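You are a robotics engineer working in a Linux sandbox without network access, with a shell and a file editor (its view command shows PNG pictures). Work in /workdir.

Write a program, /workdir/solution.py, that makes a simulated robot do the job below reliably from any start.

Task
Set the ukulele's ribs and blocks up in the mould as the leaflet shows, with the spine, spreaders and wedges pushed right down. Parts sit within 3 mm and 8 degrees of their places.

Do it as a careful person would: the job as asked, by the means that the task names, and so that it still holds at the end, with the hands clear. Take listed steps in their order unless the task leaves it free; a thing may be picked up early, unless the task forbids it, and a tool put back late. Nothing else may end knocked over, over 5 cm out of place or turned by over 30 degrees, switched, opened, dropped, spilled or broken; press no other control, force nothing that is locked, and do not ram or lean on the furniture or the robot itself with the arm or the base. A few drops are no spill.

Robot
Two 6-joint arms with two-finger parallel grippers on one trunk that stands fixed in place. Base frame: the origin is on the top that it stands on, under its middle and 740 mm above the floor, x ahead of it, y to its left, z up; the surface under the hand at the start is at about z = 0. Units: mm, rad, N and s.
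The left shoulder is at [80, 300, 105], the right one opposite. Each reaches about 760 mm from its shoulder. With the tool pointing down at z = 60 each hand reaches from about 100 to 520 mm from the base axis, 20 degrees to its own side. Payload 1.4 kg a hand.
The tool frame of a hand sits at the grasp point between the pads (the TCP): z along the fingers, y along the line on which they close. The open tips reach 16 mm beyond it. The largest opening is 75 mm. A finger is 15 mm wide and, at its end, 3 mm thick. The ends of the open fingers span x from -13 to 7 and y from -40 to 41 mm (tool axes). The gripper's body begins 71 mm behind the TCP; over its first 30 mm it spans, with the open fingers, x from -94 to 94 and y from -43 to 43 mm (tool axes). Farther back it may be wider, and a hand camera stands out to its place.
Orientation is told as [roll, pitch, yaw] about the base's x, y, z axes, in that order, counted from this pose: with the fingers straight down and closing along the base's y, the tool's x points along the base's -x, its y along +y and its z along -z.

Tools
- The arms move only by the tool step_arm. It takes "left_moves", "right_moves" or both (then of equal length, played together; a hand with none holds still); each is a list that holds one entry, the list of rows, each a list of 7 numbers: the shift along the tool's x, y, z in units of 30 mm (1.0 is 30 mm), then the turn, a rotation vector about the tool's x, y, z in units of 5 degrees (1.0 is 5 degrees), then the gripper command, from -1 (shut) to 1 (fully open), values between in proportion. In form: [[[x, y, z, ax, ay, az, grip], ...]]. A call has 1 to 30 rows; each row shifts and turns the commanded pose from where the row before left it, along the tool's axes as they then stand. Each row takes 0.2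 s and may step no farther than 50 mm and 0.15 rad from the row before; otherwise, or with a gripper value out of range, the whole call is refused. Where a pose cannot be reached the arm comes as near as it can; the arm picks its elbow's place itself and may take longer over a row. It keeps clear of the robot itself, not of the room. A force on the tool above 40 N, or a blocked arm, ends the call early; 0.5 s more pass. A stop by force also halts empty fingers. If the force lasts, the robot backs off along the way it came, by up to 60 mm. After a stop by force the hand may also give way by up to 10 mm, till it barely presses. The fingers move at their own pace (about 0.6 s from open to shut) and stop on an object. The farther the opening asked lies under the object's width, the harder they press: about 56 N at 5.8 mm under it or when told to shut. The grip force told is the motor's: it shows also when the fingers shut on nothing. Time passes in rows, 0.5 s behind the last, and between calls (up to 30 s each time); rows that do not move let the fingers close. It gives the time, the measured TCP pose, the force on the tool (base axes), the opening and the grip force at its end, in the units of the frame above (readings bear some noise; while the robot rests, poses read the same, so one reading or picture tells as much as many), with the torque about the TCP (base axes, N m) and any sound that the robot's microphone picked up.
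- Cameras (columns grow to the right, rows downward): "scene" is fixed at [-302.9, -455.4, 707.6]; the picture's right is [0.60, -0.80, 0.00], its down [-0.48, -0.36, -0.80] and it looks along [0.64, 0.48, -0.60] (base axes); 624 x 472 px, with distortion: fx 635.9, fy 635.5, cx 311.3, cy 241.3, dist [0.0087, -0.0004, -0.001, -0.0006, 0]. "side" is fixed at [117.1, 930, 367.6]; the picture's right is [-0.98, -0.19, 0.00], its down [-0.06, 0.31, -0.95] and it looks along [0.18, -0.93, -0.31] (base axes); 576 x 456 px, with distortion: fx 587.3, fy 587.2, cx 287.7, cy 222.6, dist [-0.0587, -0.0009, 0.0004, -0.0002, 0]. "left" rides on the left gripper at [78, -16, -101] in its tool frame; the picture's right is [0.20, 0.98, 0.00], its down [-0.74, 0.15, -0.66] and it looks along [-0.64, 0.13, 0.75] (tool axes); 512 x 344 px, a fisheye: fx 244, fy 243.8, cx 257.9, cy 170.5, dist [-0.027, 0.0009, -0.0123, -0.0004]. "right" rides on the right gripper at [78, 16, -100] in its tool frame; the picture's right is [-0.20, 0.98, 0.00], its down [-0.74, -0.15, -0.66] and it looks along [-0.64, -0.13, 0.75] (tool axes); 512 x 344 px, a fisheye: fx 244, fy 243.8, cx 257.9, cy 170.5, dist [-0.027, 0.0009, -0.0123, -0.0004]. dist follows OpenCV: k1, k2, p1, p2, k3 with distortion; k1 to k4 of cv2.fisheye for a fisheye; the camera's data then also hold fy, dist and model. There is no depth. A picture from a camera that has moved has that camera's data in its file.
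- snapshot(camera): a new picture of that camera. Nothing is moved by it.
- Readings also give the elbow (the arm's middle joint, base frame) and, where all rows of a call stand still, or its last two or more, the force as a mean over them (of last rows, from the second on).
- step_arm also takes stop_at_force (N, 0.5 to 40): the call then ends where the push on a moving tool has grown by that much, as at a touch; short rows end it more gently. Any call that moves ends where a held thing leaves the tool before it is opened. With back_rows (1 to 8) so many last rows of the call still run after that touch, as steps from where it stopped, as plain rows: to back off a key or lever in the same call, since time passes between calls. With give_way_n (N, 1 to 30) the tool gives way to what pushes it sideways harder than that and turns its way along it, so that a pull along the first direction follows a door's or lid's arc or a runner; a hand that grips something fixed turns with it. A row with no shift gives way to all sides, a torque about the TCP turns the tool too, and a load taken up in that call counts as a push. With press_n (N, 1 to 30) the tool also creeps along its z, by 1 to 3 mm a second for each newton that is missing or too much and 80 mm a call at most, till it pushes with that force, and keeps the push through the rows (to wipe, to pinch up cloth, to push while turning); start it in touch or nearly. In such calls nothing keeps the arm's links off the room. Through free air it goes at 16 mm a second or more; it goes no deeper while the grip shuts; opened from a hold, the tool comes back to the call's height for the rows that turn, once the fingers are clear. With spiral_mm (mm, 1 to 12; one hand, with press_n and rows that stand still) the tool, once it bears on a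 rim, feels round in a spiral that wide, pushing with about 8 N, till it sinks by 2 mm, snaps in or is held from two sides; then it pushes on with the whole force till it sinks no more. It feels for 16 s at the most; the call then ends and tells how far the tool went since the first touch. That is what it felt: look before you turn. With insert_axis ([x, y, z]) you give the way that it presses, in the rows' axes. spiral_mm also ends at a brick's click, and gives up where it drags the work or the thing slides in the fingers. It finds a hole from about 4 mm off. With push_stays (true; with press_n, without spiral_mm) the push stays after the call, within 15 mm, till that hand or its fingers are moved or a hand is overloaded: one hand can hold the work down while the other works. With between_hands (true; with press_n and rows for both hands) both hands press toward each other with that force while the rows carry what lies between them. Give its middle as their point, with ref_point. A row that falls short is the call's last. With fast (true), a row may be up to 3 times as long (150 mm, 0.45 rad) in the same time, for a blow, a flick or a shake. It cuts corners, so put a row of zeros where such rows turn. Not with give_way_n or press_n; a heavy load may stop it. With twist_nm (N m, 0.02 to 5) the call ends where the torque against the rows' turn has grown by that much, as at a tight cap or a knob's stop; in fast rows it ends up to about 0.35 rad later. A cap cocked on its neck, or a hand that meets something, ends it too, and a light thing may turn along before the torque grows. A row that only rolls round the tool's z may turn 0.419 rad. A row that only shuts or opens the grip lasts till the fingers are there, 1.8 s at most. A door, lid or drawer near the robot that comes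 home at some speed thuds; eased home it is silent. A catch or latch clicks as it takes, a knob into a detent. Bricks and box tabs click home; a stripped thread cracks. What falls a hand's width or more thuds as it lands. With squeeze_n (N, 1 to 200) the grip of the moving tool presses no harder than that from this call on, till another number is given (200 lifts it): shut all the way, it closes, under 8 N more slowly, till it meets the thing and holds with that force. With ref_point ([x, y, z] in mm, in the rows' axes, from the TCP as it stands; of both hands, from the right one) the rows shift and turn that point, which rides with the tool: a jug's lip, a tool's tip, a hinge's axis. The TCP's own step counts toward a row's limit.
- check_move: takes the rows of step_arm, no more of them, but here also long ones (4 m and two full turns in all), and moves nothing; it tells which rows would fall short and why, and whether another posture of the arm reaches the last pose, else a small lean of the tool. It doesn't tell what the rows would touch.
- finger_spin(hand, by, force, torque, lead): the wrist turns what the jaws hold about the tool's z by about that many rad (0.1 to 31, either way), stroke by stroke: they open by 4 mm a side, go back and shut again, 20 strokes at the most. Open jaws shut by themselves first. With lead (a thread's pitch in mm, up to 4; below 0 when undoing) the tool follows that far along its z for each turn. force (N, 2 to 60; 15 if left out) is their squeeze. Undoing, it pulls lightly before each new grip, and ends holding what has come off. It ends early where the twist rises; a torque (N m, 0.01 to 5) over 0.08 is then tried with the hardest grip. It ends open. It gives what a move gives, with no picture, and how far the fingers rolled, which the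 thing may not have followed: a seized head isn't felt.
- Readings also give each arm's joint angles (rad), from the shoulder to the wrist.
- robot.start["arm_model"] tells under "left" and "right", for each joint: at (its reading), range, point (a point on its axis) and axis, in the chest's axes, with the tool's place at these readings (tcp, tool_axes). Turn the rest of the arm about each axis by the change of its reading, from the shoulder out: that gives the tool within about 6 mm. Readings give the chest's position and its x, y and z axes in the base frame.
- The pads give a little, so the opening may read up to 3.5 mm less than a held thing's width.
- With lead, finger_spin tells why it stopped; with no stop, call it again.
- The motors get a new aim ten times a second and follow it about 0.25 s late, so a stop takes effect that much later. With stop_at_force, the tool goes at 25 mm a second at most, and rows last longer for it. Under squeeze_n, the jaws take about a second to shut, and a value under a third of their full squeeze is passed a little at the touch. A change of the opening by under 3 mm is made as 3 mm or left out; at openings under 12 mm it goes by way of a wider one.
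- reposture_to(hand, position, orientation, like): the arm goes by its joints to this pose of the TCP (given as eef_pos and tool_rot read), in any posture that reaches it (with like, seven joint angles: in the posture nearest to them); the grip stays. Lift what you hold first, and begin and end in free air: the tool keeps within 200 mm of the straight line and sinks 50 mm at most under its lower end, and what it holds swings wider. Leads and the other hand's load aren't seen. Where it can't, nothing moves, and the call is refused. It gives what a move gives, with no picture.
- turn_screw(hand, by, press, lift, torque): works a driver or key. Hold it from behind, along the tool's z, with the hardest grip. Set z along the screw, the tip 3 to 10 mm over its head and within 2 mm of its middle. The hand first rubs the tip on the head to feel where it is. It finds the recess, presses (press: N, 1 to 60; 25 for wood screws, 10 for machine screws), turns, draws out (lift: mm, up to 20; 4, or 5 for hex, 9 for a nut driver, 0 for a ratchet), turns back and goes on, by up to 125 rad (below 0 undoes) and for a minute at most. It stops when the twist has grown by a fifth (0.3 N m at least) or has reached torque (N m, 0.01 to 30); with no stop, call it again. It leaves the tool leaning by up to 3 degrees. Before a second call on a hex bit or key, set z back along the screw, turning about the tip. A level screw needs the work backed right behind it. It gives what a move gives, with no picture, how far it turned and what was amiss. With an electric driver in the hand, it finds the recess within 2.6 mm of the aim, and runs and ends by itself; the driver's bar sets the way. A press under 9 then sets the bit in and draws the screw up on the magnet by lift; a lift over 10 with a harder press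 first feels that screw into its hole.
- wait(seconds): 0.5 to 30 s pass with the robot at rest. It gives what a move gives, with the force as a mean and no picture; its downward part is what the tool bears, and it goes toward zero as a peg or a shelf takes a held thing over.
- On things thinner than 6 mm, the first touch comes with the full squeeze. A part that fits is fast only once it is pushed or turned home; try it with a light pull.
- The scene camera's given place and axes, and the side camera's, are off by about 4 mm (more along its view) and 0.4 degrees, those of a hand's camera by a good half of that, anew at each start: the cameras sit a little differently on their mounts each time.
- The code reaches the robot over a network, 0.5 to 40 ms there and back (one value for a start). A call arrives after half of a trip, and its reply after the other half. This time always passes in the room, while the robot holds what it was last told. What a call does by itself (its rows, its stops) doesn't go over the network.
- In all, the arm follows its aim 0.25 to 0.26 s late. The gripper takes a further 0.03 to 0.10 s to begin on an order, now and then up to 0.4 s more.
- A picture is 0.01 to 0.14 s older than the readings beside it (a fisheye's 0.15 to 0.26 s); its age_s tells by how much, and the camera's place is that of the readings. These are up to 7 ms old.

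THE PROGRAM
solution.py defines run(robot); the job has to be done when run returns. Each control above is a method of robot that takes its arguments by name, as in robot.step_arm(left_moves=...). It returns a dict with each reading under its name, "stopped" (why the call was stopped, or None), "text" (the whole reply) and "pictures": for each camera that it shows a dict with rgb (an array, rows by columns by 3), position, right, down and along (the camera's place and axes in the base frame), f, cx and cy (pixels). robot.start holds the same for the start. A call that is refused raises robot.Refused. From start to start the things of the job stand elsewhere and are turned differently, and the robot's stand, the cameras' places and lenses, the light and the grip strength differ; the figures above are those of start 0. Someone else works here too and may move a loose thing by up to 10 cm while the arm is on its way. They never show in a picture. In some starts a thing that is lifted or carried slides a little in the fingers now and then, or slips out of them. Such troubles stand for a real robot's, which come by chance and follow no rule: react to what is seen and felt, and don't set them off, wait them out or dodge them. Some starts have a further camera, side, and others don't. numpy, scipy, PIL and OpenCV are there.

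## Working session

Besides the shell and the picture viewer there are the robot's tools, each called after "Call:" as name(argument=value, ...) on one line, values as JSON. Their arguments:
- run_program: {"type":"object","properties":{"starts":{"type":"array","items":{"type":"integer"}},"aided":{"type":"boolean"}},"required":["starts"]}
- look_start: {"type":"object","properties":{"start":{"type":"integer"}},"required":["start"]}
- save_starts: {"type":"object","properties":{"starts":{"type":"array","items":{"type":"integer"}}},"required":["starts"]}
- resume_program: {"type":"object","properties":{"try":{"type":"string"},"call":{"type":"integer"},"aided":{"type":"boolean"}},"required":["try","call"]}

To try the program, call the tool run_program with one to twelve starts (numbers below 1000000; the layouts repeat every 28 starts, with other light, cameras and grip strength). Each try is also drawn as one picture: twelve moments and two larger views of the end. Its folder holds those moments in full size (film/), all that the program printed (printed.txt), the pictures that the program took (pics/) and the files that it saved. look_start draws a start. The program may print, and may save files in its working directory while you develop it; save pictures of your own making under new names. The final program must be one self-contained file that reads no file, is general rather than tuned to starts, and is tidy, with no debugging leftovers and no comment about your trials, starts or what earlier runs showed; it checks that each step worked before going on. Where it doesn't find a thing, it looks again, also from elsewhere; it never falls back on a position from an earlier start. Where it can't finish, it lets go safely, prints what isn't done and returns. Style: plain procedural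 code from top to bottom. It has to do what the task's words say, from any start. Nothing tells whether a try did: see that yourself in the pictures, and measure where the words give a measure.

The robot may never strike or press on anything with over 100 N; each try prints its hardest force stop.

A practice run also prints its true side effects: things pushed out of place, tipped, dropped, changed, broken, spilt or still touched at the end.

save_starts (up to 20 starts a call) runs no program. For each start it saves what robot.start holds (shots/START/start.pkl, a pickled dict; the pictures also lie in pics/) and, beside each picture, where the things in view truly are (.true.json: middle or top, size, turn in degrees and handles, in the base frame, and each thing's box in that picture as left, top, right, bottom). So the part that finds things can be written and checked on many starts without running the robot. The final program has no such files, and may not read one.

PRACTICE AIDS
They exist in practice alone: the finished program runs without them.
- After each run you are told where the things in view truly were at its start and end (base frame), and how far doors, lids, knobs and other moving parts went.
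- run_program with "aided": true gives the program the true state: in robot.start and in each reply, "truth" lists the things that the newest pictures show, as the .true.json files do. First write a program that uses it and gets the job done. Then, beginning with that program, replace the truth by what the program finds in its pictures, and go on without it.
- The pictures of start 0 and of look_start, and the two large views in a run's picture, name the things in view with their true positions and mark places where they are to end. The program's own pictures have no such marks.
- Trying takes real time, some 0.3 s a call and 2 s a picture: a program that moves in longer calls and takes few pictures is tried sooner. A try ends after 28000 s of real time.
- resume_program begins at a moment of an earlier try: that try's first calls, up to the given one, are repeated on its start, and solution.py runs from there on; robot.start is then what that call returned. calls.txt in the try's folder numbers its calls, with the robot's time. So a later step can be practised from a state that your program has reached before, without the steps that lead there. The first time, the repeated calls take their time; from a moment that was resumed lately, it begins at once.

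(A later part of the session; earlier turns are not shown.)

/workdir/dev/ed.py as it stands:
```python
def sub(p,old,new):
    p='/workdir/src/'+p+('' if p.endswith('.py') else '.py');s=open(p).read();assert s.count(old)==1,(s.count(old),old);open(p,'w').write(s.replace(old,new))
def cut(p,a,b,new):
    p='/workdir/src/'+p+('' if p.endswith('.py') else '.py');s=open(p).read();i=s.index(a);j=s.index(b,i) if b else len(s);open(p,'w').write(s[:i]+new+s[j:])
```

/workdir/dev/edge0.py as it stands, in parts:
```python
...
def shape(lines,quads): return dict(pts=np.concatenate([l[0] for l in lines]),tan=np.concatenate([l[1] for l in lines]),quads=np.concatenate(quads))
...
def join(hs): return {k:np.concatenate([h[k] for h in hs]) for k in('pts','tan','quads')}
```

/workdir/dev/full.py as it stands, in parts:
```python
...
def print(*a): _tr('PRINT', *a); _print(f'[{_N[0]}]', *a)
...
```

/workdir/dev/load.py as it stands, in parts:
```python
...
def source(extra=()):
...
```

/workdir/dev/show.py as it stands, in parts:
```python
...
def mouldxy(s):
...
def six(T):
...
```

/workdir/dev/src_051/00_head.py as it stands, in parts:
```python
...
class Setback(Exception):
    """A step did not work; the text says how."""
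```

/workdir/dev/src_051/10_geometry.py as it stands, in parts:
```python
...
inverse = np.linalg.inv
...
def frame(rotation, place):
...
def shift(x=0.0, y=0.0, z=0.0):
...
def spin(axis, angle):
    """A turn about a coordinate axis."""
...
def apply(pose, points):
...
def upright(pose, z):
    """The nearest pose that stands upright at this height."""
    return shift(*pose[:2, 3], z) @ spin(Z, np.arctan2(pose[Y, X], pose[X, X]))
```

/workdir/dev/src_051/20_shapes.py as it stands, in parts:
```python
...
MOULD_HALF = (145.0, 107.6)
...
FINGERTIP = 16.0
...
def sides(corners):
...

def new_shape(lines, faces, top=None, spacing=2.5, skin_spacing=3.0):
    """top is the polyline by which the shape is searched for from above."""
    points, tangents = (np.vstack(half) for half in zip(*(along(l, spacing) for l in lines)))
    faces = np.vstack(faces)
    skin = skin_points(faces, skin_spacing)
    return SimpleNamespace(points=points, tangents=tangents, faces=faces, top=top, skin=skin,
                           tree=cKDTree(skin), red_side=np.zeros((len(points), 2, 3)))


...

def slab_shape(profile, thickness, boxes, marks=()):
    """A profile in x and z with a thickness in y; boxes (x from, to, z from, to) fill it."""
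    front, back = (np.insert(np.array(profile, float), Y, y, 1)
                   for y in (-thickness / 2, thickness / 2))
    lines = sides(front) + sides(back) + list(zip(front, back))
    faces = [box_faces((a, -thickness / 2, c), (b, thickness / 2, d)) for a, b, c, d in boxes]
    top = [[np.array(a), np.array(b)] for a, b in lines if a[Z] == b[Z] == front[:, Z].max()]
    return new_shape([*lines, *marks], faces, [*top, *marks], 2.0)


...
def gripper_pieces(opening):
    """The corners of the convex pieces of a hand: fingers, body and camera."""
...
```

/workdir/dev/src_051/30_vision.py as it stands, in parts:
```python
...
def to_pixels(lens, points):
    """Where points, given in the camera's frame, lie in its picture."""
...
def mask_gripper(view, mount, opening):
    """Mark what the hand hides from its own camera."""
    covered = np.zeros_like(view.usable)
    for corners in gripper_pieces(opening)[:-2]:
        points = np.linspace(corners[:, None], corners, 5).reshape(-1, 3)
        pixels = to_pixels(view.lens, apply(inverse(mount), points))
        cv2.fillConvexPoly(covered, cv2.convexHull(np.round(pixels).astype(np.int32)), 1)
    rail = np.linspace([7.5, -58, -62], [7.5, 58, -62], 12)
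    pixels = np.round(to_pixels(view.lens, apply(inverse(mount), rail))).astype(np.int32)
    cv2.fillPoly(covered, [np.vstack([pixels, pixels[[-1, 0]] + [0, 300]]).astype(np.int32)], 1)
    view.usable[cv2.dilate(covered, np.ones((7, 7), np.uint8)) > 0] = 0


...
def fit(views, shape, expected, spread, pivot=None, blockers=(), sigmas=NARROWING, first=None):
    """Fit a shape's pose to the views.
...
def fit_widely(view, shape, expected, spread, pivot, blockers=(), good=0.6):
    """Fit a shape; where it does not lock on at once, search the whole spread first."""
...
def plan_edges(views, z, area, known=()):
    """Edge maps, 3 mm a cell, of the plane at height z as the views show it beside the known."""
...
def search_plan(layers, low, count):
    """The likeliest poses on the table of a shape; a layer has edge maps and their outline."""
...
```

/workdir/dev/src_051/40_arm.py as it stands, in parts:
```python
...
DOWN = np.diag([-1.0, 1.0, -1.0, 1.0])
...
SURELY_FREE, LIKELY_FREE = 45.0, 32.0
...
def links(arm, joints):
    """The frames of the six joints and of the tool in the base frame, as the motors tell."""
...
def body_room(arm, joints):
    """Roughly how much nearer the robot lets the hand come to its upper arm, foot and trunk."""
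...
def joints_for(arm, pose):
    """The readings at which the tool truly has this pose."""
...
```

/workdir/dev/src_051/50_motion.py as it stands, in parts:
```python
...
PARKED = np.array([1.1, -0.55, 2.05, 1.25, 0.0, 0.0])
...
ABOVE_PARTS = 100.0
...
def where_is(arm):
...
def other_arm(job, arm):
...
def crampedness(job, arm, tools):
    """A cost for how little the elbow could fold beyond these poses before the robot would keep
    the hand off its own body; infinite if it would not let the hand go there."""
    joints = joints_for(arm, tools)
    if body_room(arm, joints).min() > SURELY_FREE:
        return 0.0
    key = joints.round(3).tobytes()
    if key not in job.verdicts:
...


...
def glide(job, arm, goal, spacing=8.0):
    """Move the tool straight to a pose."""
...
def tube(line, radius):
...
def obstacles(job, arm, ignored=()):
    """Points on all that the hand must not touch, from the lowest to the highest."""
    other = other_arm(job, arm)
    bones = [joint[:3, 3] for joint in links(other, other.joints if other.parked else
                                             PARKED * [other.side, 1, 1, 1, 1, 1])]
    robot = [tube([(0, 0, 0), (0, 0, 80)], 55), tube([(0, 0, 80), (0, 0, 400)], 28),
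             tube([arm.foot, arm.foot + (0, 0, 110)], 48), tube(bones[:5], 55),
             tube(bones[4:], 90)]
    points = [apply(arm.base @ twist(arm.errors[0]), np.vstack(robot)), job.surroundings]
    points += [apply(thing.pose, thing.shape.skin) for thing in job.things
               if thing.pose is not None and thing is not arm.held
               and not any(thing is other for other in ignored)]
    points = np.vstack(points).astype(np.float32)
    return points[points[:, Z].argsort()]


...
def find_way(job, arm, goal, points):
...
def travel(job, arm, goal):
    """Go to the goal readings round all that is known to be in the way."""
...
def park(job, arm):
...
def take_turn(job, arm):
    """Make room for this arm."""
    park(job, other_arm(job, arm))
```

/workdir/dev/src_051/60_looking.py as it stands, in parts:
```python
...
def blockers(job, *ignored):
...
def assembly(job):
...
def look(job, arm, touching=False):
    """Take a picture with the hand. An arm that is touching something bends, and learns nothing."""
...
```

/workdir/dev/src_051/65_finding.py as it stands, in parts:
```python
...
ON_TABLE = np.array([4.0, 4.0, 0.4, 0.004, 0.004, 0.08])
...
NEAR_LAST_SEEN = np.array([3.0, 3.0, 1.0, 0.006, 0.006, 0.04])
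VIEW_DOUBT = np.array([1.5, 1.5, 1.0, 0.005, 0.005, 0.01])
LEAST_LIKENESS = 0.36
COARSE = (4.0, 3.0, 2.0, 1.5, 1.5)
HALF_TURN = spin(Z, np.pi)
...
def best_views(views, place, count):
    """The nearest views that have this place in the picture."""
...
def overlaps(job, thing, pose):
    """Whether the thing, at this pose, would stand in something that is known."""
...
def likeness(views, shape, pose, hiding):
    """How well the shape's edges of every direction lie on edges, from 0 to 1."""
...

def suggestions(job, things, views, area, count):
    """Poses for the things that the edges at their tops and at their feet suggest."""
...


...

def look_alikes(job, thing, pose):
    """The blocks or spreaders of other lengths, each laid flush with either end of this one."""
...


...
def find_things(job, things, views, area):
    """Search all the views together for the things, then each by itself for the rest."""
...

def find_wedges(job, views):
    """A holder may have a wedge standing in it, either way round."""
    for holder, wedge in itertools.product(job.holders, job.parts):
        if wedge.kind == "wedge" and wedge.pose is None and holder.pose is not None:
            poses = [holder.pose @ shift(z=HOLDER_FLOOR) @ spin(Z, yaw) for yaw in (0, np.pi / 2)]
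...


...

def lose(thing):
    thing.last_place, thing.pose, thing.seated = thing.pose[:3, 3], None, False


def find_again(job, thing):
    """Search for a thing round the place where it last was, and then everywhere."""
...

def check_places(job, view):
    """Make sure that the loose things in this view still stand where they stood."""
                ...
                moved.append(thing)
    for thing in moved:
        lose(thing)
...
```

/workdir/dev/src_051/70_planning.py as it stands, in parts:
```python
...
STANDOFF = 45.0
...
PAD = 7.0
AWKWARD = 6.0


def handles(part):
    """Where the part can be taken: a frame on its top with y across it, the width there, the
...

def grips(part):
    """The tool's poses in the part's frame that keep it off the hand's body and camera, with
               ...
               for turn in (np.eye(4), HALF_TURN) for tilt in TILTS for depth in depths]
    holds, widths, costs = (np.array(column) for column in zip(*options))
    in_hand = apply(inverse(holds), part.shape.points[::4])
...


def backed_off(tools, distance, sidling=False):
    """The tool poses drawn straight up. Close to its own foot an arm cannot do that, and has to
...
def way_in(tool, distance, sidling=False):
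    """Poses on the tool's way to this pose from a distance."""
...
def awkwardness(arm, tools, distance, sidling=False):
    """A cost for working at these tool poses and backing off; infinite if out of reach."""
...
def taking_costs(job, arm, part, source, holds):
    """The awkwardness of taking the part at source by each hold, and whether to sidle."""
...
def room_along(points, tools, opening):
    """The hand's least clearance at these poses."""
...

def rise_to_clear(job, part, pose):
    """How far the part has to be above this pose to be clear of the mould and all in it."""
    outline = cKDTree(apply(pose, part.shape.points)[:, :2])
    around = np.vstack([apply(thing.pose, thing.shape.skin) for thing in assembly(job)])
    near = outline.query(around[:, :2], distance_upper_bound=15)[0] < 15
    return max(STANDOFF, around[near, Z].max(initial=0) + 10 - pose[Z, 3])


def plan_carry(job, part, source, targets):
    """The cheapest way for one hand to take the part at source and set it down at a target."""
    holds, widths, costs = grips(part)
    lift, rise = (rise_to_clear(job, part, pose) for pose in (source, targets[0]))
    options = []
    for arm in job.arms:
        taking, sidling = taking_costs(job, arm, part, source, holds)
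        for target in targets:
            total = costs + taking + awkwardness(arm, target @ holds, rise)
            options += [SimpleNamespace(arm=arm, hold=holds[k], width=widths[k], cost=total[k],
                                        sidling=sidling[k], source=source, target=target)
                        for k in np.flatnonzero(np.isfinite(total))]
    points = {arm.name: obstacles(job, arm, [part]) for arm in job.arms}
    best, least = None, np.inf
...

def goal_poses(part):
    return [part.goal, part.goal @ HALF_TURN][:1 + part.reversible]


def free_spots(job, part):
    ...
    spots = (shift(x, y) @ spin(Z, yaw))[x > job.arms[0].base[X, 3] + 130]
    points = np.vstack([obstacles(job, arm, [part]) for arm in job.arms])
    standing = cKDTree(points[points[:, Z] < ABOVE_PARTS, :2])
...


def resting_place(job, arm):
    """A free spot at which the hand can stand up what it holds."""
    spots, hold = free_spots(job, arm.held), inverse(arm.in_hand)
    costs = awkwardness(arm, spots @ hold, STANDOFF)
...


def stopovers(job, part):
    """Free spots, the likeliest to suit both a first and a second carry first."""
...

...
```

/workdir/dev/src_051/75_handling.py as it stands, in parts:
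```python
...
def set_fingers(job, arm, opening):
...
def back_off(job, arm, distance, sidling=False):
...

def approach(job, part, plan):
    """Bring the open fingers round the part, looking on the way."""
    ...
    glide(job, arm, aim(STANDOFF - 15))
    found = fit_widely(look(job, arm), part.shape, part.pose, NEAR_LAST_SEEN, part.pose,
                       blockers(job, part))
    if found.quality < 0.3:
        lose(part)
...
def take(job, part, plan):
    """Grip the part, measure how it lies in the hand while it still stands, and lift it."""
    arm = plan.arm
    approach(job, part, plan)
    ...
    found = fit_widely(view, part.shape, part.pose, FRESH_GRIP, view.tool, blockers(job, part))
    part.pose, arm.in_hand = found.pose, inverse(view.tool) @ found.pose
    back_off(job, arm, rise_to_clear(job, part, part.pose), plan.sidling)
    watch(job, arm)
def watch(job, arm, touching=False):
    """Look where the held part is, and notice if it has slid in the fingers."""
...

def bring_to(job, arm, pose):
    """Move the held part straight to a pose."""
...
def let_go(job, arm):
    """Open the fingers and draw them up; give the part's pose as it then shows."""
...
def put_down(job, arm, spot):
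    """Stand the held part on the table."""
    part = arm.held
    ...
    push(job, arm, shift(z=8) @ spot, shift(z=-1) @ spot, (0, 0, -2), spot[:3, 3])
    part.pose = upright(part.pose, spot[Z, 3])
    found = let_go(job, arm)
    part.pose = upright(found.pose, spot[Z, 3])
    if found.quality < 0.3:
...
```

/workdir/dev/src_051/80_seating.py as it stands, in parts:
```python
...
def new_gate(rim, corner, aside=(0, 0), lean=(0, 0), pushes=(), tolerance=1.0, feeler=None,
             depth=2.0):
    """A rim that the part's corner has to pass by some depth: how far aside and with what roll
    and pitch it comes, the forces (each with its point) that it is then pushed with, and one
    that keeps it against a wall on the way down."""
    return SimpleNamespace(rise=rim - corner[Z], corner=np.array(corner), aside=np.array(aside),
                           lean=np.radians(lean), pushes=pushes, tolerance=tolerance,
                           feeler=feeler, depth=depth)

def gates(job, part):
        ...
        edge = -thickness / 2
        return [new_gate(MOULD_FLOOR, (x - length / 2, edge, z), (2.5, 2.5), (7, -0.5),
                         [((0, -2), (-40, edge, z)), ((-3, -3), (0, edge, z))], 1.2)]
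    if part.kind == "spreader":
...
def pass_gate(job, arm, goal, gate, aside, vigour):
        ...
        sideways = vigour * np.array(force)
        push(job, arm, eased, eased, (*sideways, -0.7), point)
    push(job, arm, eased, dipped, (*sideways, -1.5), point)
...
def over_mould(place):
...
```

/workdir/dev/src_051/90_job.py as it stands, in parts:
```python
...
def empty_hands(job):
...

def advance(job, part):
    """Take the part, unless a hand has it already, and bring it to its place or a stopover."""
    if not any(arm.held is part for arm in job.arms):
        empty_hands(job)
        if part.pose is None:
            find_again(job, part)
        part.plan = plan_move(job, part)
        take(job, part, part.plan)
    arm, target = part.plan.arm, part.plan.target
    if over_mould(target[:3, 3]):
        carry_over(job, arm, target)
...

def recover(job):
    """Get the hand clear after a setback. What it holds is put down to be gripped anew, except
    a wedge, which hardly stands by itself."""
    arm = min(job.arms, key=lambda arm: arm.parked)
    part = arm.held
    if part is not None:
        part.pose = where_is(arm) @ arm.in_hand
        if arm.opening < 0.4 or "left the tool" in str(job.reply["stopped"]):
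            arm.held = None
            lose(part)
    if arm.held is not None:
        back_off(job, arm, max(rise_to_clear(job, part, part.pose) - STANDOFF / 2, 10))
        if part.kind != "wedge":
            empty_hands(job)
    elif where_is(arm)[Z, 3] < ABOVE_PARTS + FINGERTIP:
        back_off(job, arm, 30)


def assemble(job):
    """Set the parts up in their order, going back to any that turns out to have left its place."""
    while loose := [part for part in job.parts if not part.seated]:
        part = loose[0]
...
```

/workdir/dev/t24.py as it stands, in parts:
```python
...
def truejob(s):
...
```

View /workdir/runs/051_start147/film/11_1479s.png

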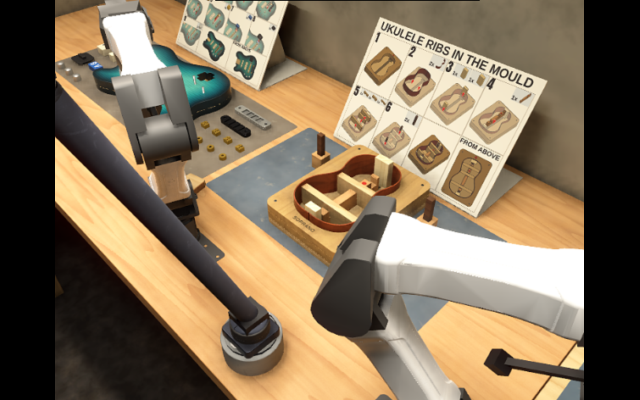

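```bash
cat > /tmp/e1.py <<'E'
from ed import *
# spine gate
sub('80_seating','''             depth=2.0):
    """A rim that the part's corner has to pass by some depth: how far aside and with what roll
    and pitch it comes, the forces (each with its point) that it is then pushed with, and one
    that keeps it against a wall on the way down."""''','''             depth=2.0, bearing=0.7):
    """A rim that the part's corner has to pass by some depth: how far aside and with what roll
    and pitch it comes, the forces (each with its point) that it is then pushed with while it
    bears down, and one that keeps it against a wall on the way down."""''')
sub('80_seating','feeler=feeler, depth=depth)','feeler=feeler, depth=depth, bearing=bearing)')
sub('80_seating','''(2.5, 2.5), (7, -0.5),
                         [((0, -2), (-40, edge, z)), ((-3, -3), (0, edge, z))], 1.2)]''','''(2.5, 2.5), (9, -0.5),
                         [((0, -2), (-40, edge, z)), ((-3, -3), (0, edge, z))], 1.2, bearing=1.5)]''')
sub('80_seating','(*sideways, -0.7), point)','(*sideways, -gate.bearing), point)')

# geometry
sub('10_geometry','''    return shift(*pose[:2, 3], z) @ spin(Z, np.arctan2(pose[Y, X], pose[X, X]))
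''','''    return shift(*pose[:2, 3], z) @ spin(Z, np.arctan2(pose[Y, X], pose[X, X]))


def resting_like(pose, other):
    """The nearest pose that rests on the table in the way that the other does."""
    return upright(pose @ inverse(other), 0) @ other


def fallen(pose):
    return pose[Z, Z] < 0.7
''')
# shapes
sub('20_shapes','''def new_shape(lines, faces, top=None, spacing=2.5, skin_spacing=3.0):
    """top is the polyline by which the shape is searched for from above."""''','''def new_shape(lines, faces, top=None, spacing=2.5, skin_spacing=3.0, falls=()):
    """top has the lines by which the shape is searched for from above; falls has the poses in
    which it may lie when it has fallen over, each with such lines."""''')
sub('20_shapes','tree=cKDTree(skin), red_side=np.zeros((len(points), 2, 3)))','tree=cKDTree(skin), red_side=np.zeros((len(points), 2, 3)), falls=falls)')
sub('20_shapes','''def slab_shape(profile''','''def topmost(lines):
    return list(lines[lines[..., Z].min(1) > lines[..., Z].max() - 0.01])


def ways_to_fall(lines):
    for turn in (spin(X, np.pi / 2), spin(Y, np.pi / 2)):
        height = np.ptp(apply(turn, lines)[..., Z])
        if height < 0.6 * np.ptp(lines[..., Z]):
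            pose = shift(z=height / 2) @ turn
            yield pose, topmost(apply(pose, lines))


def slab_shape(profile''')
sub('20_shapes','''    lines = sides(front) + sides(back) + list(zip(front, back))
''','''    lines = np.array(sides(front) + sides(back) + list(zip(front, back)))
''')
sub('20_shapes','''    top = [[np.array(a), np.array(b)] for a, b in lines if a[Z] == b[Z] == front[:, Z].max()]
    return new_shape([*lines, *marks], faces, [*top, *marks], 2.0)''','''    return new_shape([*lines, *marks], faces, [*topmost(lines), *marks], 2.0,
                     falls=list(ways_to_fall(lines)))''')
# motion
cut('50_motion','''    other = other_arm(job, arm)
    bones =''','''    points = [apply(arm.base @ twist''','''    other = other_arm(job, arm)
    staying = other.parked or other.held is not None
    bones = [joint[:3, 3] for joint in links(other, other.joints if staying else
                                             PARKED * [other.side, 1, 1, 1, 1, 1])]
    robot = [tube([(0, 0, 0), (0, 0, 80)], 55), tube([(0, 0, 80), (0, 0, 400)], 28),
             tube([arm.foot, arm.foot + (0, 0, 110)], 48), tube(bones[:5], 55)]
    if other.held is None:
        robot.append(tube(bones[4:], 90))
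''')
sub('50_motion','''job.surroundings]
''','''job.surroundings]
    if other.held is not None:
        points += [apply(where_is(other), chords(piece, 16))
                   for piece in gripper_pieces(other.opening)]
''')
sub('20_shapes','''def new_shape(''','''def chords(corners, count):
    """So many points on each line between two of the corners."""
    return np.linspace(corners[:, None], corners, count).reshape(-1, 3)


def new_shape(''')
sub('30_vision','''        points = np.linspace(corners[:, None], corners, 5).reshape(-1, 3)
        pixels = to_pixels(view.lens, apply(inverse(mount), points))''','''        pixels = to_pixels(view.lens, apply(inverse(mount), chords(corners, 5)))''')
sub('50_motion','''    """Make room for this arm."""
    park(job, other_arm(job, arm))''','''    """Make room for this arm, unless the other one is holding something out to it."""
    if other_arm(job, arm).held is None:
        park(job, other_arm(job, arm))''')
sub('50_motion','''    if body_room(arm, joints).min() > SURELY_FREE:''','''    if body_room(arm, joints).min() > SURELY_FREE and other_arm(job, arm).held is None:''')
# finding
cut('65_finding','def suggestions(','def look_alikes','''def postures(thing):
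    """How the thing may rest on the table; one that was lost may have fallen over."""
    if thing.kind != "wedge":
        yield np.eye(4), thing.shape.top
    if thing.last_place is not None:
        yield from thing.shape.falls


def suggestions(job, things, views, area, count):
    """Poses for the things that the edges at their tops and at their feet suggest."""
    known = blockers(job) if len(views) > 1 else ()
    maps = functools.lru_cache(None)(lambda z: plan_edges(views, z, area, known))
    for thing in things:
        for posture, top in postures(thing):
            for spot in search_plan([(maps(top[0][0][Z]), top), (maps(0), top)], area[0], count):
                if not overlaps(job, thing, spot @ posture):
                    yield thing, spot @ posture
                    if thing.kind == "spine":
                        yield thing, spot @ posture @ HALF_TURN


def rate(job, thing, pose, views):
    """Fit a thing that may rest about here; give its likeness, the thing and its pose."""
    shown, hiding = best_views(views, pose[:3, 3] + [0, 0, 30], 5), blockers(job, thing)
    found = fit(shown, thing.shape, pose, ON_TABLE, shift(*pose[:3, 3]), hiding, COARSE)
    score = likeness(shown, thing.shape, found.pose, hiding) if found.quality > 0.25 else 0.0
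    return score, thing, found.pose


''')
sub('65_finding','''    find_wedges(job, views)

''','''    find_wedges(job, views)
    find_things(job, [part for part in job.parts if part.kind == "wedge"], views, area)

''')
cut('65_finding','def check_places','    for thing in moved','''def sight(job, view, thing, good=0.6):
    """Fit a thing near where it was seen last, or where a hand is holding it out."""
    spread = HELD_OUT if is_held(job, thing) else NEAR_LAST_SEEN
    return fit_widely(view, thing.shape, thing.pose, spread, shift(*thing.pose[:3, 3]),
                      blockers(job, thing), good)


def check_places(job, view):
    """Make sure that the loose things in this view still stand where they stood."""
    moved = []
    for thing in job.parts + job.holders:
        if thing.pose is not None and not thing.seated and not is_held(job, thing):
            found = sight(job, view, thing, 0.3)
            if found.count > 60 and found.quality < 0.3:
                moved.append(thing)
''')
sub('65_finding','VIEW_DOUBT =','HELD_OUT = np.array([5.0, 5.0, 5.0, 0.04, 0.04, 0.04])\nVIEW_DOUBT =')
sub('65_finding','def lose(thing):','''def is_held(job, thing):
    return any(arm.held is thing for arm in job.arms)


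def lose(thing):''')
# planning
sub('70_planning','''AWKWARD = 6.0
''','''AWKWARD = 6.0
HANDOVER_HEIGHTS = (100.0, 170.0)
SPARE_ENDS = {"block": (-22,), "wedge": (-10,), "spine": (46, -77), "spreader": (-38, 38)}
''')
cut('70_planning','def grips(part)','    holds, widths, costs = (np.array(column)','''def fallen_handles(part, pose):
    """Handles for a part that lies like this. They are off its middle, with x towards the nearer
    end, so that the hand's body leaves room for the other hand."""
    size, up = np.ptp(part.shape.points, axis=0), np.round(pose[Z, :3])
    height = np.abs(up) @ size
    for off in SPARE_ENDS[part.kind]:
        outward = np.sign(off) * np.eye(3)[size.argmax()]
        across = np.cross(up, outward)
        place = [0, 0, size[Z] / 2] + up * height / 2 + abs(off) * outward
        yield (frame(np.column_stack([outward, across, up]), place), np.abs(across) @ size,
               (height - 3, height - 5), 0.0)


def grips(part, pose):
    """For the part at this pose, the tool's poses in its frame that keep it off the hand's body
    and camera, with their widths and costs."""
    places = fallen_handles(part, pose) if fallen(pose) else handles(part)
    turns = [(np.eye(4), 0), (HALF_TURN, AWKWARD * fallen(pose))]
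    options = [(top @ turn @ DOWN @ shift(z=depth - PAD) @ spin(Y, tilt) @ shift(z=PAD - FINGERTIP),
                width, cost + extra + 4 * tilt ** 2 + 25 / depth)
               for top, width, depths, cost in places
               for turn, extra in turns for tilt in TILTS for depth in depths]
''')
cut('70_planning','def rise_to_clear','    points = {arm.name: obstacles','''def rise_to_clear(job, part, pose):
    """How far the part has to be above this pose to be clear of the mould and all in it."""
    edges = apply(pose, part.shape.points)
    around = np.vstack([apply(thing.pose, thing.shape.skin) for thing in assembly(job)])
    near = cKDTree(edges[:, :2]).query(around[:, :2], distance_upper_bound=15)[0] < 15
    return max(STANDOFF, around[near, Z].max(initial=0) + 10 - edges[:, Z].min())


def plan_carry(job, part, source, errands):
    """The cheapest way for one hand to take the part at source and bring it to a target.
    An errand is a hand with a target."""
    holds, widths, costs = grips(part, source)
    lift, rise = (rise_to_clear(job, part, pose) for pose in (source, errands[0][1]))
    options = []
    for arm, target in errands:
        taking, sidling = taking_costs(job, arm, part, source, holds)
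        total = costs + taking + awkwardness(arm, target @ holds, rise)
        options += [SimpleNamespace(arm=arm, hold=holds[k], width=widths[k], cost=total[k],
                                    sidling=sidling[k], source=source, target=target)
                    for k in np.flatnonzero(np.isfinite(total))]
''')
cut('70_planning','def goal_poses','    points = np.vstack([obstacles(job, arm, [part])','''def by_any_hand(job, targets):
    return [(arm, target) for arm in job.arms if arm.held is None for target in targets]


def goal_poses(part):
    return [part.goal, part.goal @ HALF_TURN][:1 + part.reversible]


def free_spots(job, part, pose):
    """Poses in which the part could stand, or lie as at this pose, well clear of all else."""
    x, y, yaw = job.chance.uniform([-280, -290, -np.pi], [130, 290, np.pi], (3000, 3)).T
    posture = shift(*-pose[:2, 3]) @ pose if fallen(pose) else np.eye(4)
    spots = (shift(x, y) @ spin(Z, yaw) @ posture)[x > job.arms[0].base[X, 3] + 130]
''')
sub('70_planning','''    """A free spot at which the hand can stand up what it holds."""
    spots, hold = free_spots(job, arm.held), inverse(arm.in_hand)''','''    """A free spot at which the hand can set down what it holds."""
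    spots, hold = free_spots(job, arm.held, arm.held.plan.source), inverse(arm.in_hand)''')
cut('70_planning','def stopovers',None,'''def rough_costs(arm, part, spots, targets, like):
    """For each spot, what a carry between it and the best of the targets would cost, for the
    part resting like this; obstacles are left out."""
    holds, _, costs = (column[::3] for column in grips(part, like))
    beyond = np.min([awkwardness(arm, target @ holds, STANDOFF) for target in targets], 0)
    return (costs + beyond + awkwardness(arm, spots[:, None] @ holds, STANDOFF)).min(1)


def handovers(job, part):
    """Errands in which one hand holds a fallen part upright in the air for the other."""
    spots = free_spots(job, part, part.goal)
    spots = shift(z=job.chance.uniform(*HANDOVER_HEIGHTS, len(spots))) @ spots
    for arm in job.arms:
        holds = grips(part, part.pose)[0]
        costs = (awkwardness(arm, spots[:, None] @ holds, STANDOFF).min(1)
                 + rough_costs(other_arm(job, arm), part, spots, goal_poses(part), part.goal))
        yield from ((arm, spot) for spot in spots[np.argsort(costs)[:6]])


def stopovers(job, part, errands):
    """Free spots, the likeliest to suit both a first and a second carry first."""
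    spots = free_spots(job, part, part.pose)
    holds, _, costs = (column[::4] for column in grips(part, part.pose))
    first, second = np.full((2, len(spots)), np.inf)
    for arm in job.arms:
        there = costs + awkwardness(arm, spots[:, None] @ holds, STANDOFF)
        if arm.held is None:
            taking = taking_costs(job, arm, part, part.pose, holds)[0]
            first = np.minimum(first, (there + taking).min(1))
        for goal in (target for hand, target in errands if hand is arm):
            second = np.minimum(second, (there + awkwardness(arm, goal @ holds, 70.0)).min(1))
    return spots[np.argsort(first + second)]


def relays(job, part, errands):
    """Plans for carrying the part to a stopover, each with the cost of the carry on from there."""
    for spot in stopovers(job, part, errands)[:12]:
        second = plan_carry(job, part, spot, errands)
        first = second and plan_carry(job, part, part.pose, by_any_hand(job, [spot]))
        if first:
            first.cost += second.cost + 1
            yield first


def plan_move(job, part):
    """Plan the part's next carry: to its goal, or to the other hand if it has fallen over, or,
    where no one grip suits both ends of the way, to a place on the table."""
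    lying = fallen(part.pose)
    errands = list(handovers(job, part)) if lying else by_any_hand(job, goal_poses(part))
    direct = plan_carry(job, part, part.pose, errands)
    plans = [direct] if direct else []
    if (lying or part.kind != "wedge") and not (direct and direct.cost < AWKWARD):
        plans += itertools.islice(relays(job, part, errands), 3)
    if not plans:
        raise Setback("no hand can take it and reach its place")
    return min(plans, key=lambda plan: plan.cost)
''')
# handling
sub('75_handling','''    found = fit_widely(look(job, arm), part.shape, part.pose, NEAR_LAST_SEEN, part.pose,
                       blockers(job, part))
''','''    found = sight(job, look(job, arm), part)
''')
sub('75_handling','''    """Grip the part, measure how it lies in the hand while it still stands, and lift it."""
''','''    """Grip the part, measure how it lies in the hand while it still rests, and lift it."""
''')
sub('75_handling','''    part.pose, arm.in_hand = found.pose, inverse(view.tool) @ found.pose
    back_off(''','''    part.pose, part.plan, arm.in_hand = found.pose, plan, inverse(view.tool) @ found.pose
    if other_arm(job, arm).held is part:
        stand_back(job, other_arm(job, arm))
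    back_off(''')
sub('75_handling','''def approach(''','''def stand_back(job, arm):
    """Take this hand away from what the other one holds."""
    arm.held = None
    set_fingers(job, arm, arm.opening + 14)
    glide(job, arm, where_is(arm) @ shift(z=-STANDOFF), 6.0)
    park(job, arm)


def approach(''')
sub('75_handling','''def bring_to(''','''def hand_over(job, part):
    """Hold the part upright in the air, and take it from above with the other hand."""
    arm = part.plan.arm
    travel(job, arm, joints_for(arm, part.plan.target @ inverse(arm.in_hand)))
    watch(job, arm)
    take(job, part, plan_move(job, part))


def bring_to(''')
sub('75_handling','''    """Stand the held part on the table."""''','''    """Set the held part down on the table."""''')
sub('75_handling','''    part.pose = upright(part.pose, spot[Z, 3])
    found = let_go(job, arm)
    part.pose = upright(found.pose, spot[Z, 3])''','''    part.pose = resting_like(part.pose, spot)
    found = let_go(job, arm)
    part.pose = resting_like(found.pose, spot)''')
# job
cut('90_job','def advance','    arm, target = part.plan.arm','''def advance(job, part):
    """Take the part, unless a hand has it already, and bring it to its place or a stopover."""
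    if not is_held(job, part):
        empty_hands(job)
        if part.pose is None:
            find_again(job, part)
        take(job, part, plan_move(job, part))
    if fallen(part.plan.source) and not fallen(part.plan.target):
        hand_over(job, part)
''')
cut('90_job','def recover','def assemble','''def recover(job):
    """Get the hands clear after a setback. What they hold is put down to be gripped anew, except
    an upright wedge, which hardly stands by itself."""
    arm, other = sorted(job.arms, key=lambda arm: (arm.held is None, arm.parked))
    part = arm.held
    if part is not None:
        part.pose = where_is(arm) @ arm.in_hand
        if arm.opening < 0.4 or "left the tool" in str(job.reply["stopped"]):
            arm.held = None
            lose(part)
        if not other.parked:
            stand_back(job, other)
    if arm.held is not None:
        back_off(job, arm, max(rise_to_clear(job, part, part.pose) - STANDOFF / 2, 10))
        if part.kind != "wedge" or fallen(part.plan.source):
            empty_hands(job)
    elif where_is(arm)[Z, 3] < ABOVE_PARTS + FINGERTIP:
        back_off(job, arm, 30)


''')
E
cd /workdir/dev; PYTHONPATH=.:$PYTHONPATH python3 /tmp/e1.py; cd ..; python3 dev/build.py tail full; cat dev/load.py; cat dev/t24.py
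```

```text
2299 lines
import glob,sys,types,os
def source(extra=()):
    return '\n\n'.join(open(f).read() for f in sorted(glob.glob('/workdir/src/*.py'))+list(extra))
S=types.ModuleType('S');sys.modules['S']=S
open('/tmp/S_all.py','w').write(source())
exec(compile(source(),'/tmp/S_all.py','exec'),S.__dict__)
import numpy as np
np.set_printoptions(precision=2,suppress=True,linewidth=200)
import sys,time;sys.path.insert(0,'/workdir/dev')
from show import *
def truejob(s):
    st=start(s%28);job=SimpleNamespace(verdicts={},chance=np.random.default_rng(0),arms=[new_arm(st,n) for n in('left','right')]);m=mouldxy(s)
    for a in job.arms:a.base=shift(*-m);a.joints=PARKED*[a.side,1,1,1,1,1];a.parked=True
    job.mould=SimpleNamespace(name='mould',shape=mould_shape(),pose=np.eye(4));job.leaflet=SimpleNamespace(name='leaflet',shape=leaflet_shape(),pose=shift(163))
    job.surroundings=np.stack(np.meshgrid(range(60,400,10),[-490,490],range(0,300,10)),-1).reshape(-1,3)
    job.parts=list_parts();job.holders=[SimpleNamespace(name='holder',shape=block_shape(*HOLDER),pose=shift(65,y)) for y in(152,-152)]
    T=truth(s)
    for p in job.parts:
        if p.kind=='rib':
            sg=np.sign(p.goal[1,3]);t=[t for t in T if 'rib' in t['name'] and (t['centre'][1]-m[1])*sg>0][0];c=np.array(t['centre'])-m
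            p.pose=shift(c[0],c[1])@spin(Z,np.radians(t['yaw'])-sg*np.pi/2)@shift(0,sg*9.5)
        elif p.kind=='wedge':p.pose=shift(65,152 if 'neck' in p.name else -152,4)
        else:p.pose=truepose(s,p.name)
    job.things=[job.mould,job.leaflet]+job.parts+job.holders;return job
import S
S.crampedness=lambda job,arm,tools:[np.inf,4,2,0][np.searchsorted([7,11,15],body_room(arm,joints_for(arm,tools)).min())]
if __name__=='__main__':
  for s in map(int,sys.argv[1:]):
    job=truejob(s);o=[];t0=time.time()
    for p in job.parts:
      for leg in range(3):
        try:b=plan_move(job,p)
        except Setback:o.append('--NONE--');break
        tilt=np.degrees(np.arcsin(b.hold[2,0]));tip=(b.hold@[0,0,16,1])[2];relay=b.target[2,3]<3
        o.append(f'{b.arm.name[0]}{b.cost:.1f}/{tilt:.0f}'+('s' if b.sidling else '')+('>' if relay else ''));p.pose=b.target
        if not relay:break
      p.pose=p.goal;p.seated=True
    print(s,mouldxy(s)[:2],' '.join(o),f'{time.time()-t0:.0f}s',flush=True)
```

```bash
cat > /tmp/e1.py <<'E'
from ed import *
sub('90_job','''        if arm.opening < 0.4 or "left the tool" in str(job.reply["stopped"]):
            arm.held = None
            lose(part)
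        if not other.parked:
            stand_back(job, other)
''','''        slipped = arm.opening < 0.4 or "left the tool" in str(job.reply["stopped"])
        if not other.parked:
            stand_back(job, other)
        if slipped:
            arm.held = None
            lose(part)
''')
E
cd /workdir/dev; PYTHONPATH=.:$PYTHONPATH python3 /tmp/e1.py
cat > /workdir/dev/t60.py <<'E'
from t24 import *
def reset(job):
    for a in job.arms:a.joints=PARKED*[a.side,1,1,1,1,1];a.parked=True;a.held=None;a.opening=75
def sim(job,p):
    o=[]
    for leg in range(5):
        try:b=plan_move(job,p)
        except Setback:o.append('--NONE--');break
        tilt=np.degrees(np.arccos(-(b.source@b.hold)[2,2]))
        ho=fallen(b.source) and not fallen(b.target)
        o.append(f'{b.arm.name[0]}{b.cost:.1f}/{tilt:.0f}'+('s' if b.sidling else '')+(f' HO{b.target[:3,3].round()}' if ho else '' if over_mould(b.target[:3,3]) else '>'));p.pose=b.target
        if ho:
            a=b.arm;a.parked=False;a.held=p;a.in_hand=inverse(b.hold);a.opening=b.width;a.joints=joints_for(a,backed_off(b.source@b.hold,45))
            q=joints_for(a,b.target@b.hold)
            if find_way(job,a,q,obstacles(job,a)) is None:o.append('NOWAY')
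            a.joints=q
        else:reset(job)
        if over_mould(b.target[:3,3]):break
    reset(job);return ' '.join(o)
for s in map(int,sys.argv[1:]):
    job=truejob(s);rng=np.random.default_rng(s)
    for p in job.parts:
        if p.kind!='rib' and (p.name in('neck block','spine','short spreader','tail wedge') if s%2 else p.name in('tail block','long spreader','medium spreader','neck wedge')):
            t0=time.time();home=p.pose
            for k in range(200):
                f=p.shape.falls[rng.integers(len(p.shape.falls)) if p.kind=='wedge' else 0][0]
                T=upright(home,0)@spin(Z,np.pi*rng.integers(2)+rng.normal()*(3 if p.kind=='wedge' else .3))@shift(rng.normal()*8,-(25 if p.kind=='wedge' else 10)-rng.random()*15)@f
                P=apply(T,p.shape.skin)
                if cKDTree(obstacles(job,job.arms[0],[p])).query(P)[0].min()>3 and (np.abs(P[:,:2])>MOULD_HALF).any(1).all():break
            p.pose=T
            print(s,mouldxy(s)[:2],p.name,T[:2,3].round(),sim(job,p),f'{time.time()-t0:.0f}s',flush=True)
        p.pose=p.goal;p.seated=True
E
cd /workdir/dev; (timeout 500 python3 t60.py 0 1 2 3 > /tmp/a.txt 2>&1 & timeout 500 python3 t60.py 4 5 6 7 > /tmp/b.txt 2>&1; wait); cat /tmp/a.txt /tmp/b.txt
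```

```text
0 [310. 120.] tail block [-191.  113.] --NONE-- 28s
0 [310. 120.] long spreader [ 93. 302.] l2.3/0 HO[   9. -265.  112.] r3.5/24 7s
0 [310. 120.] medium spreader [-104.  266.] l2.3/0 HO[ -66. -263.  116.] r7.5/16> r5.2/36 39s
0 [310. 120.] neck wedge [ 86. 182.] l4.4/16 HO[-147. -206.  138.] --NONE-- 4s
1 [360. -30.] neck block [-130. -198.] r8.0/0 HO[123. 195. 131.] --NONE-- 41s
1 [360. -30.] spine [  89. -344.] r3.5/24 HO[  72. -264.  159.] --NONE-- 11s
1 [360. -30.] short spreader [-125. -368.] r2.3/0 HO[  1. 288. 118.] --NONE-- 100s
1 [360. -30.] tail wedge [  88. -171.] r17.6/16> r9.0/8 HO[-197.   -8.  116.] --NONE-- 21s
2 [310.  20.] tail block [-193.   19.] r12.7/0> r9.8/8 HO[-11. 150. 131.] --NONE-- 137s
4 [310.  20.] tail block [-50. 138.] --NONE-- 43s
4 [310.  20.] long spreader [189. 306.] l2.7/8 HO[  50. -223.  117.] --NONE-- 116s
4 [310.  20.] medium spreader [-198.  162.] r10.5/8 HO[ 19. 247. 126.] --NONE-- 222s
4 [310.  20.] neck wedge [ 66. 181.] l8.7/0 HO[ -78. -193.  101.] r3.5/32 6s
5 [360. -30.] neck block [ -56. -158.] r8.7/8 HO[-14. 190. 159.] --NONE-- 46s
5 [360. -30.] spine [  65. -363.] r3.0/24 HO[-198.  121.  124.] --NONE-- 52s
5 [360. -30.] short spreader [-124. -291.] r2.3/0 HO[-118.  271.  110.] l3.8/16 6s
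5 [360. -30.] tail wedge [  87. -186.] r8.7/0 HO[ 58. 290. 125.] --NONE-- 8s
```

```bash
cat > /workdir/dev/t61.py <<'E'
from t24 import *
for s,name in ((1,'short spreader'),(1,'spine'),(4,'long spreader'),(0,'neck wedge'),(1,'neck block')):
    job=truejob(s)
    for p in job.parts:
        if p.name==name:break
        p.pose=p.goal;p.seated=True
    p.pose=upright(p.pose,0)@p.shape.falls[0][0]
    spots=free_spots(job,p,p.goal);spots=shift(z=job.chance.uniform(*HANDOVER_HEIGHTS,len(spots)))@spots
    for arm in job.arms:
        holds,_,hc=grips(p,p.pose)
        A=awkwardness(arm,spots[:,None]@holds,STANDOFF);a=A.min(1)
        b=rough_costs(other_arm(job,arm),p,spots,goal_poses(p),p.goal)
        k=np.argsort(a+b)[:6]
        print(s,name,arm.name,len(spots),np.isfinite(a).sum(),np.isfinite(b).sum(),np.isfinite(a+b).sum(),a[k],b[k],(A+hc).min(1)[k])
        print('     ',[six(spots[i])[[0,1,2,5]].round().tolist() for i in k])
E
cd /workdir/dev; python3 t61.py
```

```text
1 short spreader left 250 141 133 75 [0.22 0.   0.   0.   0.   0.  ] [1.38 1.6  1.64 1.66 1.66 1.66] [4.5  1.92 2.   1.92 1.92 1.92]
      [[-191.0, -13.0, 119.0, -80.0], [-43.0, -177.0, 126.0, 9.0], [18.0, -239.0, 106.0, -38.0], [-36.0, -229.0, 122.0, 33.0], [92.0, -282.0, 117.0, 37.0], [-115.0, -269.0, 133.0, -13.0]]
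1 short spreader right 250 109 106 42 [0. 0. 0. 0. 0. 0.] [1.31 1.73 1.74 1.74 1.8  1.92] [1.92 1.92 1.92 1.92 1.92 1.92]
      [[-27.0, 253.0, 113.0, -158.0], [-73.0, 265.0, 129.0, 140.0], [-100.0, 287.0, 111.0, 129.0], [74.0, 279.0, 120.0, 165.0], [2.0, 284.0, 121.0, -147.0], [27.0, 263.0, 127.0, -161.0]]
1 spine left 250 118 66 57 [0. 0. 0. 0. 0. 0.] [1.61 1.61 1.61 1.61 1.61 1.61] [1.67 1.67 1.67 1.67 1.67 1.67]
      [[-87.0, -196.0, 102.0, 21.0], [-88.0, -187.0, 101.0, 28.0], [55.0, -222.0, 111.0, -15.0], [-64.0, -191.0, 105.0, 4.0], [-70.0, -168.0, 118.0, -2.0], [-8.0, -264.0, 119.0, -22.0]]
1 spine right 250 81 41 1 [1.02  inf 0.   0.   0.   0.65] [ 2. inf inf inf inf inf] [3.94  inf 1.67 1.67 1.67 3.57]
      [[-229.0, 24.0, 130.0, -106.0], [-208.0, 211.0, 134.0, 15.0], [-182.0, 218.0, 167.0, -159.0], [-81.0, 226.0, 142.0, 156.0], [-80.0, 276.0, 100.0, 99.0], [-65.0, -238.0, 152.0, 173.0]]
4 long spreader left 250 109 92 41 [0. 0. 0. 0. 0. 0.] [1.45 1.45 1.45 1.51 1.66 1.66] [1.92 1.92 1.92 1.92 1.92 1.92]
      [[-15.0, -240.0, 113.0, 12.0], [-43.0, -223.0, 107.0, 21.0], [-21.0, -281.0, 116.0, 14.0], [45.0, -257.0, 119.0, -10.0], [-104.0, -211.0, 104.0, 59.0], [-30.0, -242.0, 139.0, 49.0]]
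4 long spreader right 250 138 123 64 [0. 0. 0. 0. 0. 0.] [1.27 1.27 1.27 1.27 1.27 1.27] [1.92 1.92 1.92 1.92 1.92 1.92]
      [[-44.0, 252.0, 109.0, -164.0], [9.0, 277.0, 101.0, 154.0], [123.0, 268.0, 102.0, -179.0], [-27.0, 215.0, 104.0, -161.0], [56.0, 264.0, 114.0, -162.0], [42.0, 209.0, 105.0, -179.0]]
0 neck wedge left 250 71 125 46 [0. 0. 0. 0. 0. 0.] [3.33 3.33 3.33 3.33 3.33 3.33] [8.27 8.42 8.27 8.27 8.27 8.27]
      [[-43.0, -177.0, 106.0, 9.0], [-104.0, -211.0, 160.0, 59.0], [-49.0, -219.0, 143.0, 51.0], [66.0, -288.0, 141.0, 60.0], [70.0, -213.0, 148.0, 6.0], [-37.0, -170.0, 142.0, 40.0]]
0 neck wedge right 250 83 192 61 [0.   0.   0.   0.   0.   0.08] [1.74 1.85 1.85 1.85 1.85 1.85] [8.27 8.27 4.18 8.27 4.68 8.58]
      [[100.0, 201.0, 103.0, 169.0], [-153.0, -133.0, 126.0, 131.0], [-49.0, -179.0, 113.0, 96.0], [-62.0, 182.0, 115.0, 179.0], [-122.0, -189.0, 125.0, 94.0], [-27.0, 253.0, 128.0, -158.0]]
1 neck block left 250 96 206 80 [0. 0. 0. 0. 0. 0.] [1.44 1.44 1.44 1.44 1.44 1.47] [4.74 8.02 7.71 7.71 7.71 5.02]
      [[-136.0, -191.0, 104.0, -39.0], [-221.0, 63.0, 107.0, 6.0], [-219.0, -22.0, 127.0, -12.0], [-178.0, -119.0, 102.0, -30.0], [-230.0, 0.0, 131.0, -12.0], [-20.0, -174.0, 119.0, -29.0]]
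1 neck block right 250 80 139 42 [0. 0. 0. 0. 0. 0.] [1.98 1.98 1.98 2.14 2.14 2.14] [7.71 7.71 2.41 2.02 8.02 7.79]
      [[-80.0, 276.0, 130.0, 99.0], [123.0, 195.0, 131.0, 100.0], [-36.0, 197.0, 168.0, 88.0], [-207.0, -65.0, 120.0, -157.0], [-213.0, 11.0, 120.0, 165.0], [-206.0, -18.0, 133.0, 177.0]]
```

```bash
cat > /workdir/dev/t61.py <<'E'
from t24 import *
for s,name,g,m in ((1,'short spreader',1,(1,288,118,-160)),(4,'long spreader',0,(50,-223,117,-10))):
    job=truejob(s)
    for p in job.parts:
        if p.name==name:break
        p.pose=p.goal;p.seated=True
    p.pose=upright(p.pose,0)@p.shape.falls[0][0]
    M=shift(*m[:3])@spin(Z,np.radians(m[3]));a=job.arms[g];b=job.arms[1-g]
    holds,w,hc=grips(p,p.pose);c=hc+awkwardness(a,M@holds,45);k=c.argmin();print(c[k],holds[k].round(2))
    a.parked=False;a.held=p;a.in_hand=inverse(holds[k]);a.opening=w[k];a.joints=joints_for(a,M@holds[k]);p.pose=M
    print(a.joints,six(inverse(where_is(a))@M@holds[k]))
    H,w,hc=grips(p,M);c=hc+awkwardness(b,M@H,45)+np.minimum(*[awkwardness(b,G@H,70) for G in goal_poses(p)]);P=obstacles(job,b,[p])
    hand=np.vstack([apply(where_is(a),chords(x,16)) for x in gripper_pieces(a.opening)]);hand=hand[hand[:,2].argsort()]
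    print(np.isfinite(c).sum())
    for k in np.argsort(c)[:12]:print(round(c[k],1),H[k][:3,3].round(),H[k][:3,0].round(2),round(room_along(P,way_in(M@H[k],45),30),1),round(room_along(hand,way_in(M@H[k],45),30),1),[round(room_along(P,way_in(G@H[k],70),24),1) for G in goal_poses(p)])
E
cd /workdir/dev; python3 t61.py
```

```text
1.9230769230769231 [[-1.    0.    0.   38.  ]
 [ 0.    0.   -1.   11.  ]
 [ 0.   -1.    0.   23.15]
 [ 0.    0.    0.    1.  ]]
[ 0.91  0.72  1.78 -0.95 -1.02 -1.58] [-0.   -0.04  0.01  0.   -0.   -0.01]
234
1.4 [ 2. -0. 36.] [ 0.96 -0.   -0.28] 8.0 8.0 [np.float64(-33.2), np.float64(-35.1)]
1.7 [ 4. -0. 36.] [ 0.91 -0.   -0.41] 5.7 5.7 [np.float64(-37.4), np.float64(-31.8)]
1.8 [14. -0. 36.] [ 0.96 -0.   -0.28] -0.1 -0.1 [np.float64(-37.7), np.float64(-32.7)]
1.8 [ 4. -0. 40.] [ 0.91 -0.   -0.41] 7.1 7.1 [np.float64(-36.3), np.float64(-28.5)]
1.9 [ 4. -0. 35.] [ 0.88 -0.   -0.47] 3.5 3.5 [np.float64(-37.2), np.float64(-25.8)]
2.0 [ 2. -0. 40.] [ 0.96 -0.   -0.28] 8.0 8.0 [np.float64(-34.9), np.float64(-35.1)]
2.1 [14. -0. 40.] [ 0.96 -0.   -0.28] 1.0 1.0 [np.float64(-37.0), np.float64(-33.3)]
2.1 [ 4. -0. 44.] [ 0.91 -0.   -0.41] 8.0 8.0 [np.float64(-34.0), np.float64(-25.8)]
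2.1 [ 4. -0. 39.] [ 0.88 -0.   -0.47] 5.3 5.3 [np.float64(-36.3), np.float64(-25.8)]
2.1 [16. -0. 36.] [ 0.91 -0.   -0.41] -3.5 -3.5 [np.float64(-37.7), np.float64(-25.8)]
2.1 [-8. -0. 36.] [ 0.91 -0.   -0.41] 6.1 6.1 [np.float64(-35.4), np.float64(-35.1)]
2.2 [25. -0. 36.] [ 0.96 -0.   -0.28] -2.6 -2.6 [np.float64(-35.2), np.float64(-25.8)]
1.9230769230769231 [[  1.     0.     0.   -38.  ]
 [  0.     0.    -1.    11.  ]
 [  0.     1.     0.    23.15]
 [  0.     0.     0.     1.  ]]
[-0.9   0.56  2.09 -1.1   0.85  1.58] [-0.    0.04  0.01 -0.   -0.    0.01]
240
1.3 [-2.  0. 36.] [-0.96  0.   -0.28] 8.0 8.0 [np.float64(-54.8), np.float64(-54.8)]
1.6 [-2.  0. 40.] [-0.96  0.   -0.28] 8.0 8.0 [np.float64(-54.7), np.float64(-55.0)]
1.7 [-4.  0. 36.] [-0.91  0.   -0.41] 5.7 5.7 [np.float64(-54.7), np.float64(-48.7)]
1.8 [-14.   0.  36.] [-0.96  0.   -0.28] -0.1 -0.1 [np.float64(-55.0), np.float64(-53.6)]
1.8 [10.  0. 36.] [-0.96  0.   -0.28] 8.0 8.0 [np.float64(-52.1), np.float64(-55.0)]
1.8 [-4.  0. 40.] [-0.91  0.   -0.41] 7.1 7.1 [np.float64(-54.7), np.float64(-49.1)]
1.9 [-4.  0. 35.] [-0.88  0.   -0.47] 3.5 3.5 [np.float64(-54.1), np.float64(-54.2)]
2.0 [-2.  0. 44.] [-0.96  0.   -0.28] 8.0 8.0 [np.float64(-53.7), np.float64(-55.0)]
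2.1 [-14.   0.  40.] [-0.96  0.   -0.28] 1.0 1.0 [np.float64(-55.0), np.float64(-54.7)]
2.1 [-4.  0. 44.] [-0.91  0.   -0.41] 8.0 8.0 [np.float64(-54.8), np.float64(-50.7)]
2.1 [-4.  0. 39.] [-0.88  0.   -0.47] 5.3 5.3 [np.float64(-52.8), np.float64(-55.0)]
2.1 [10.  0. 40.] [-0.96  0.   -0.28] 8.0 8.0 [np.float64(-53.2), np.float64(-54.2)]
```

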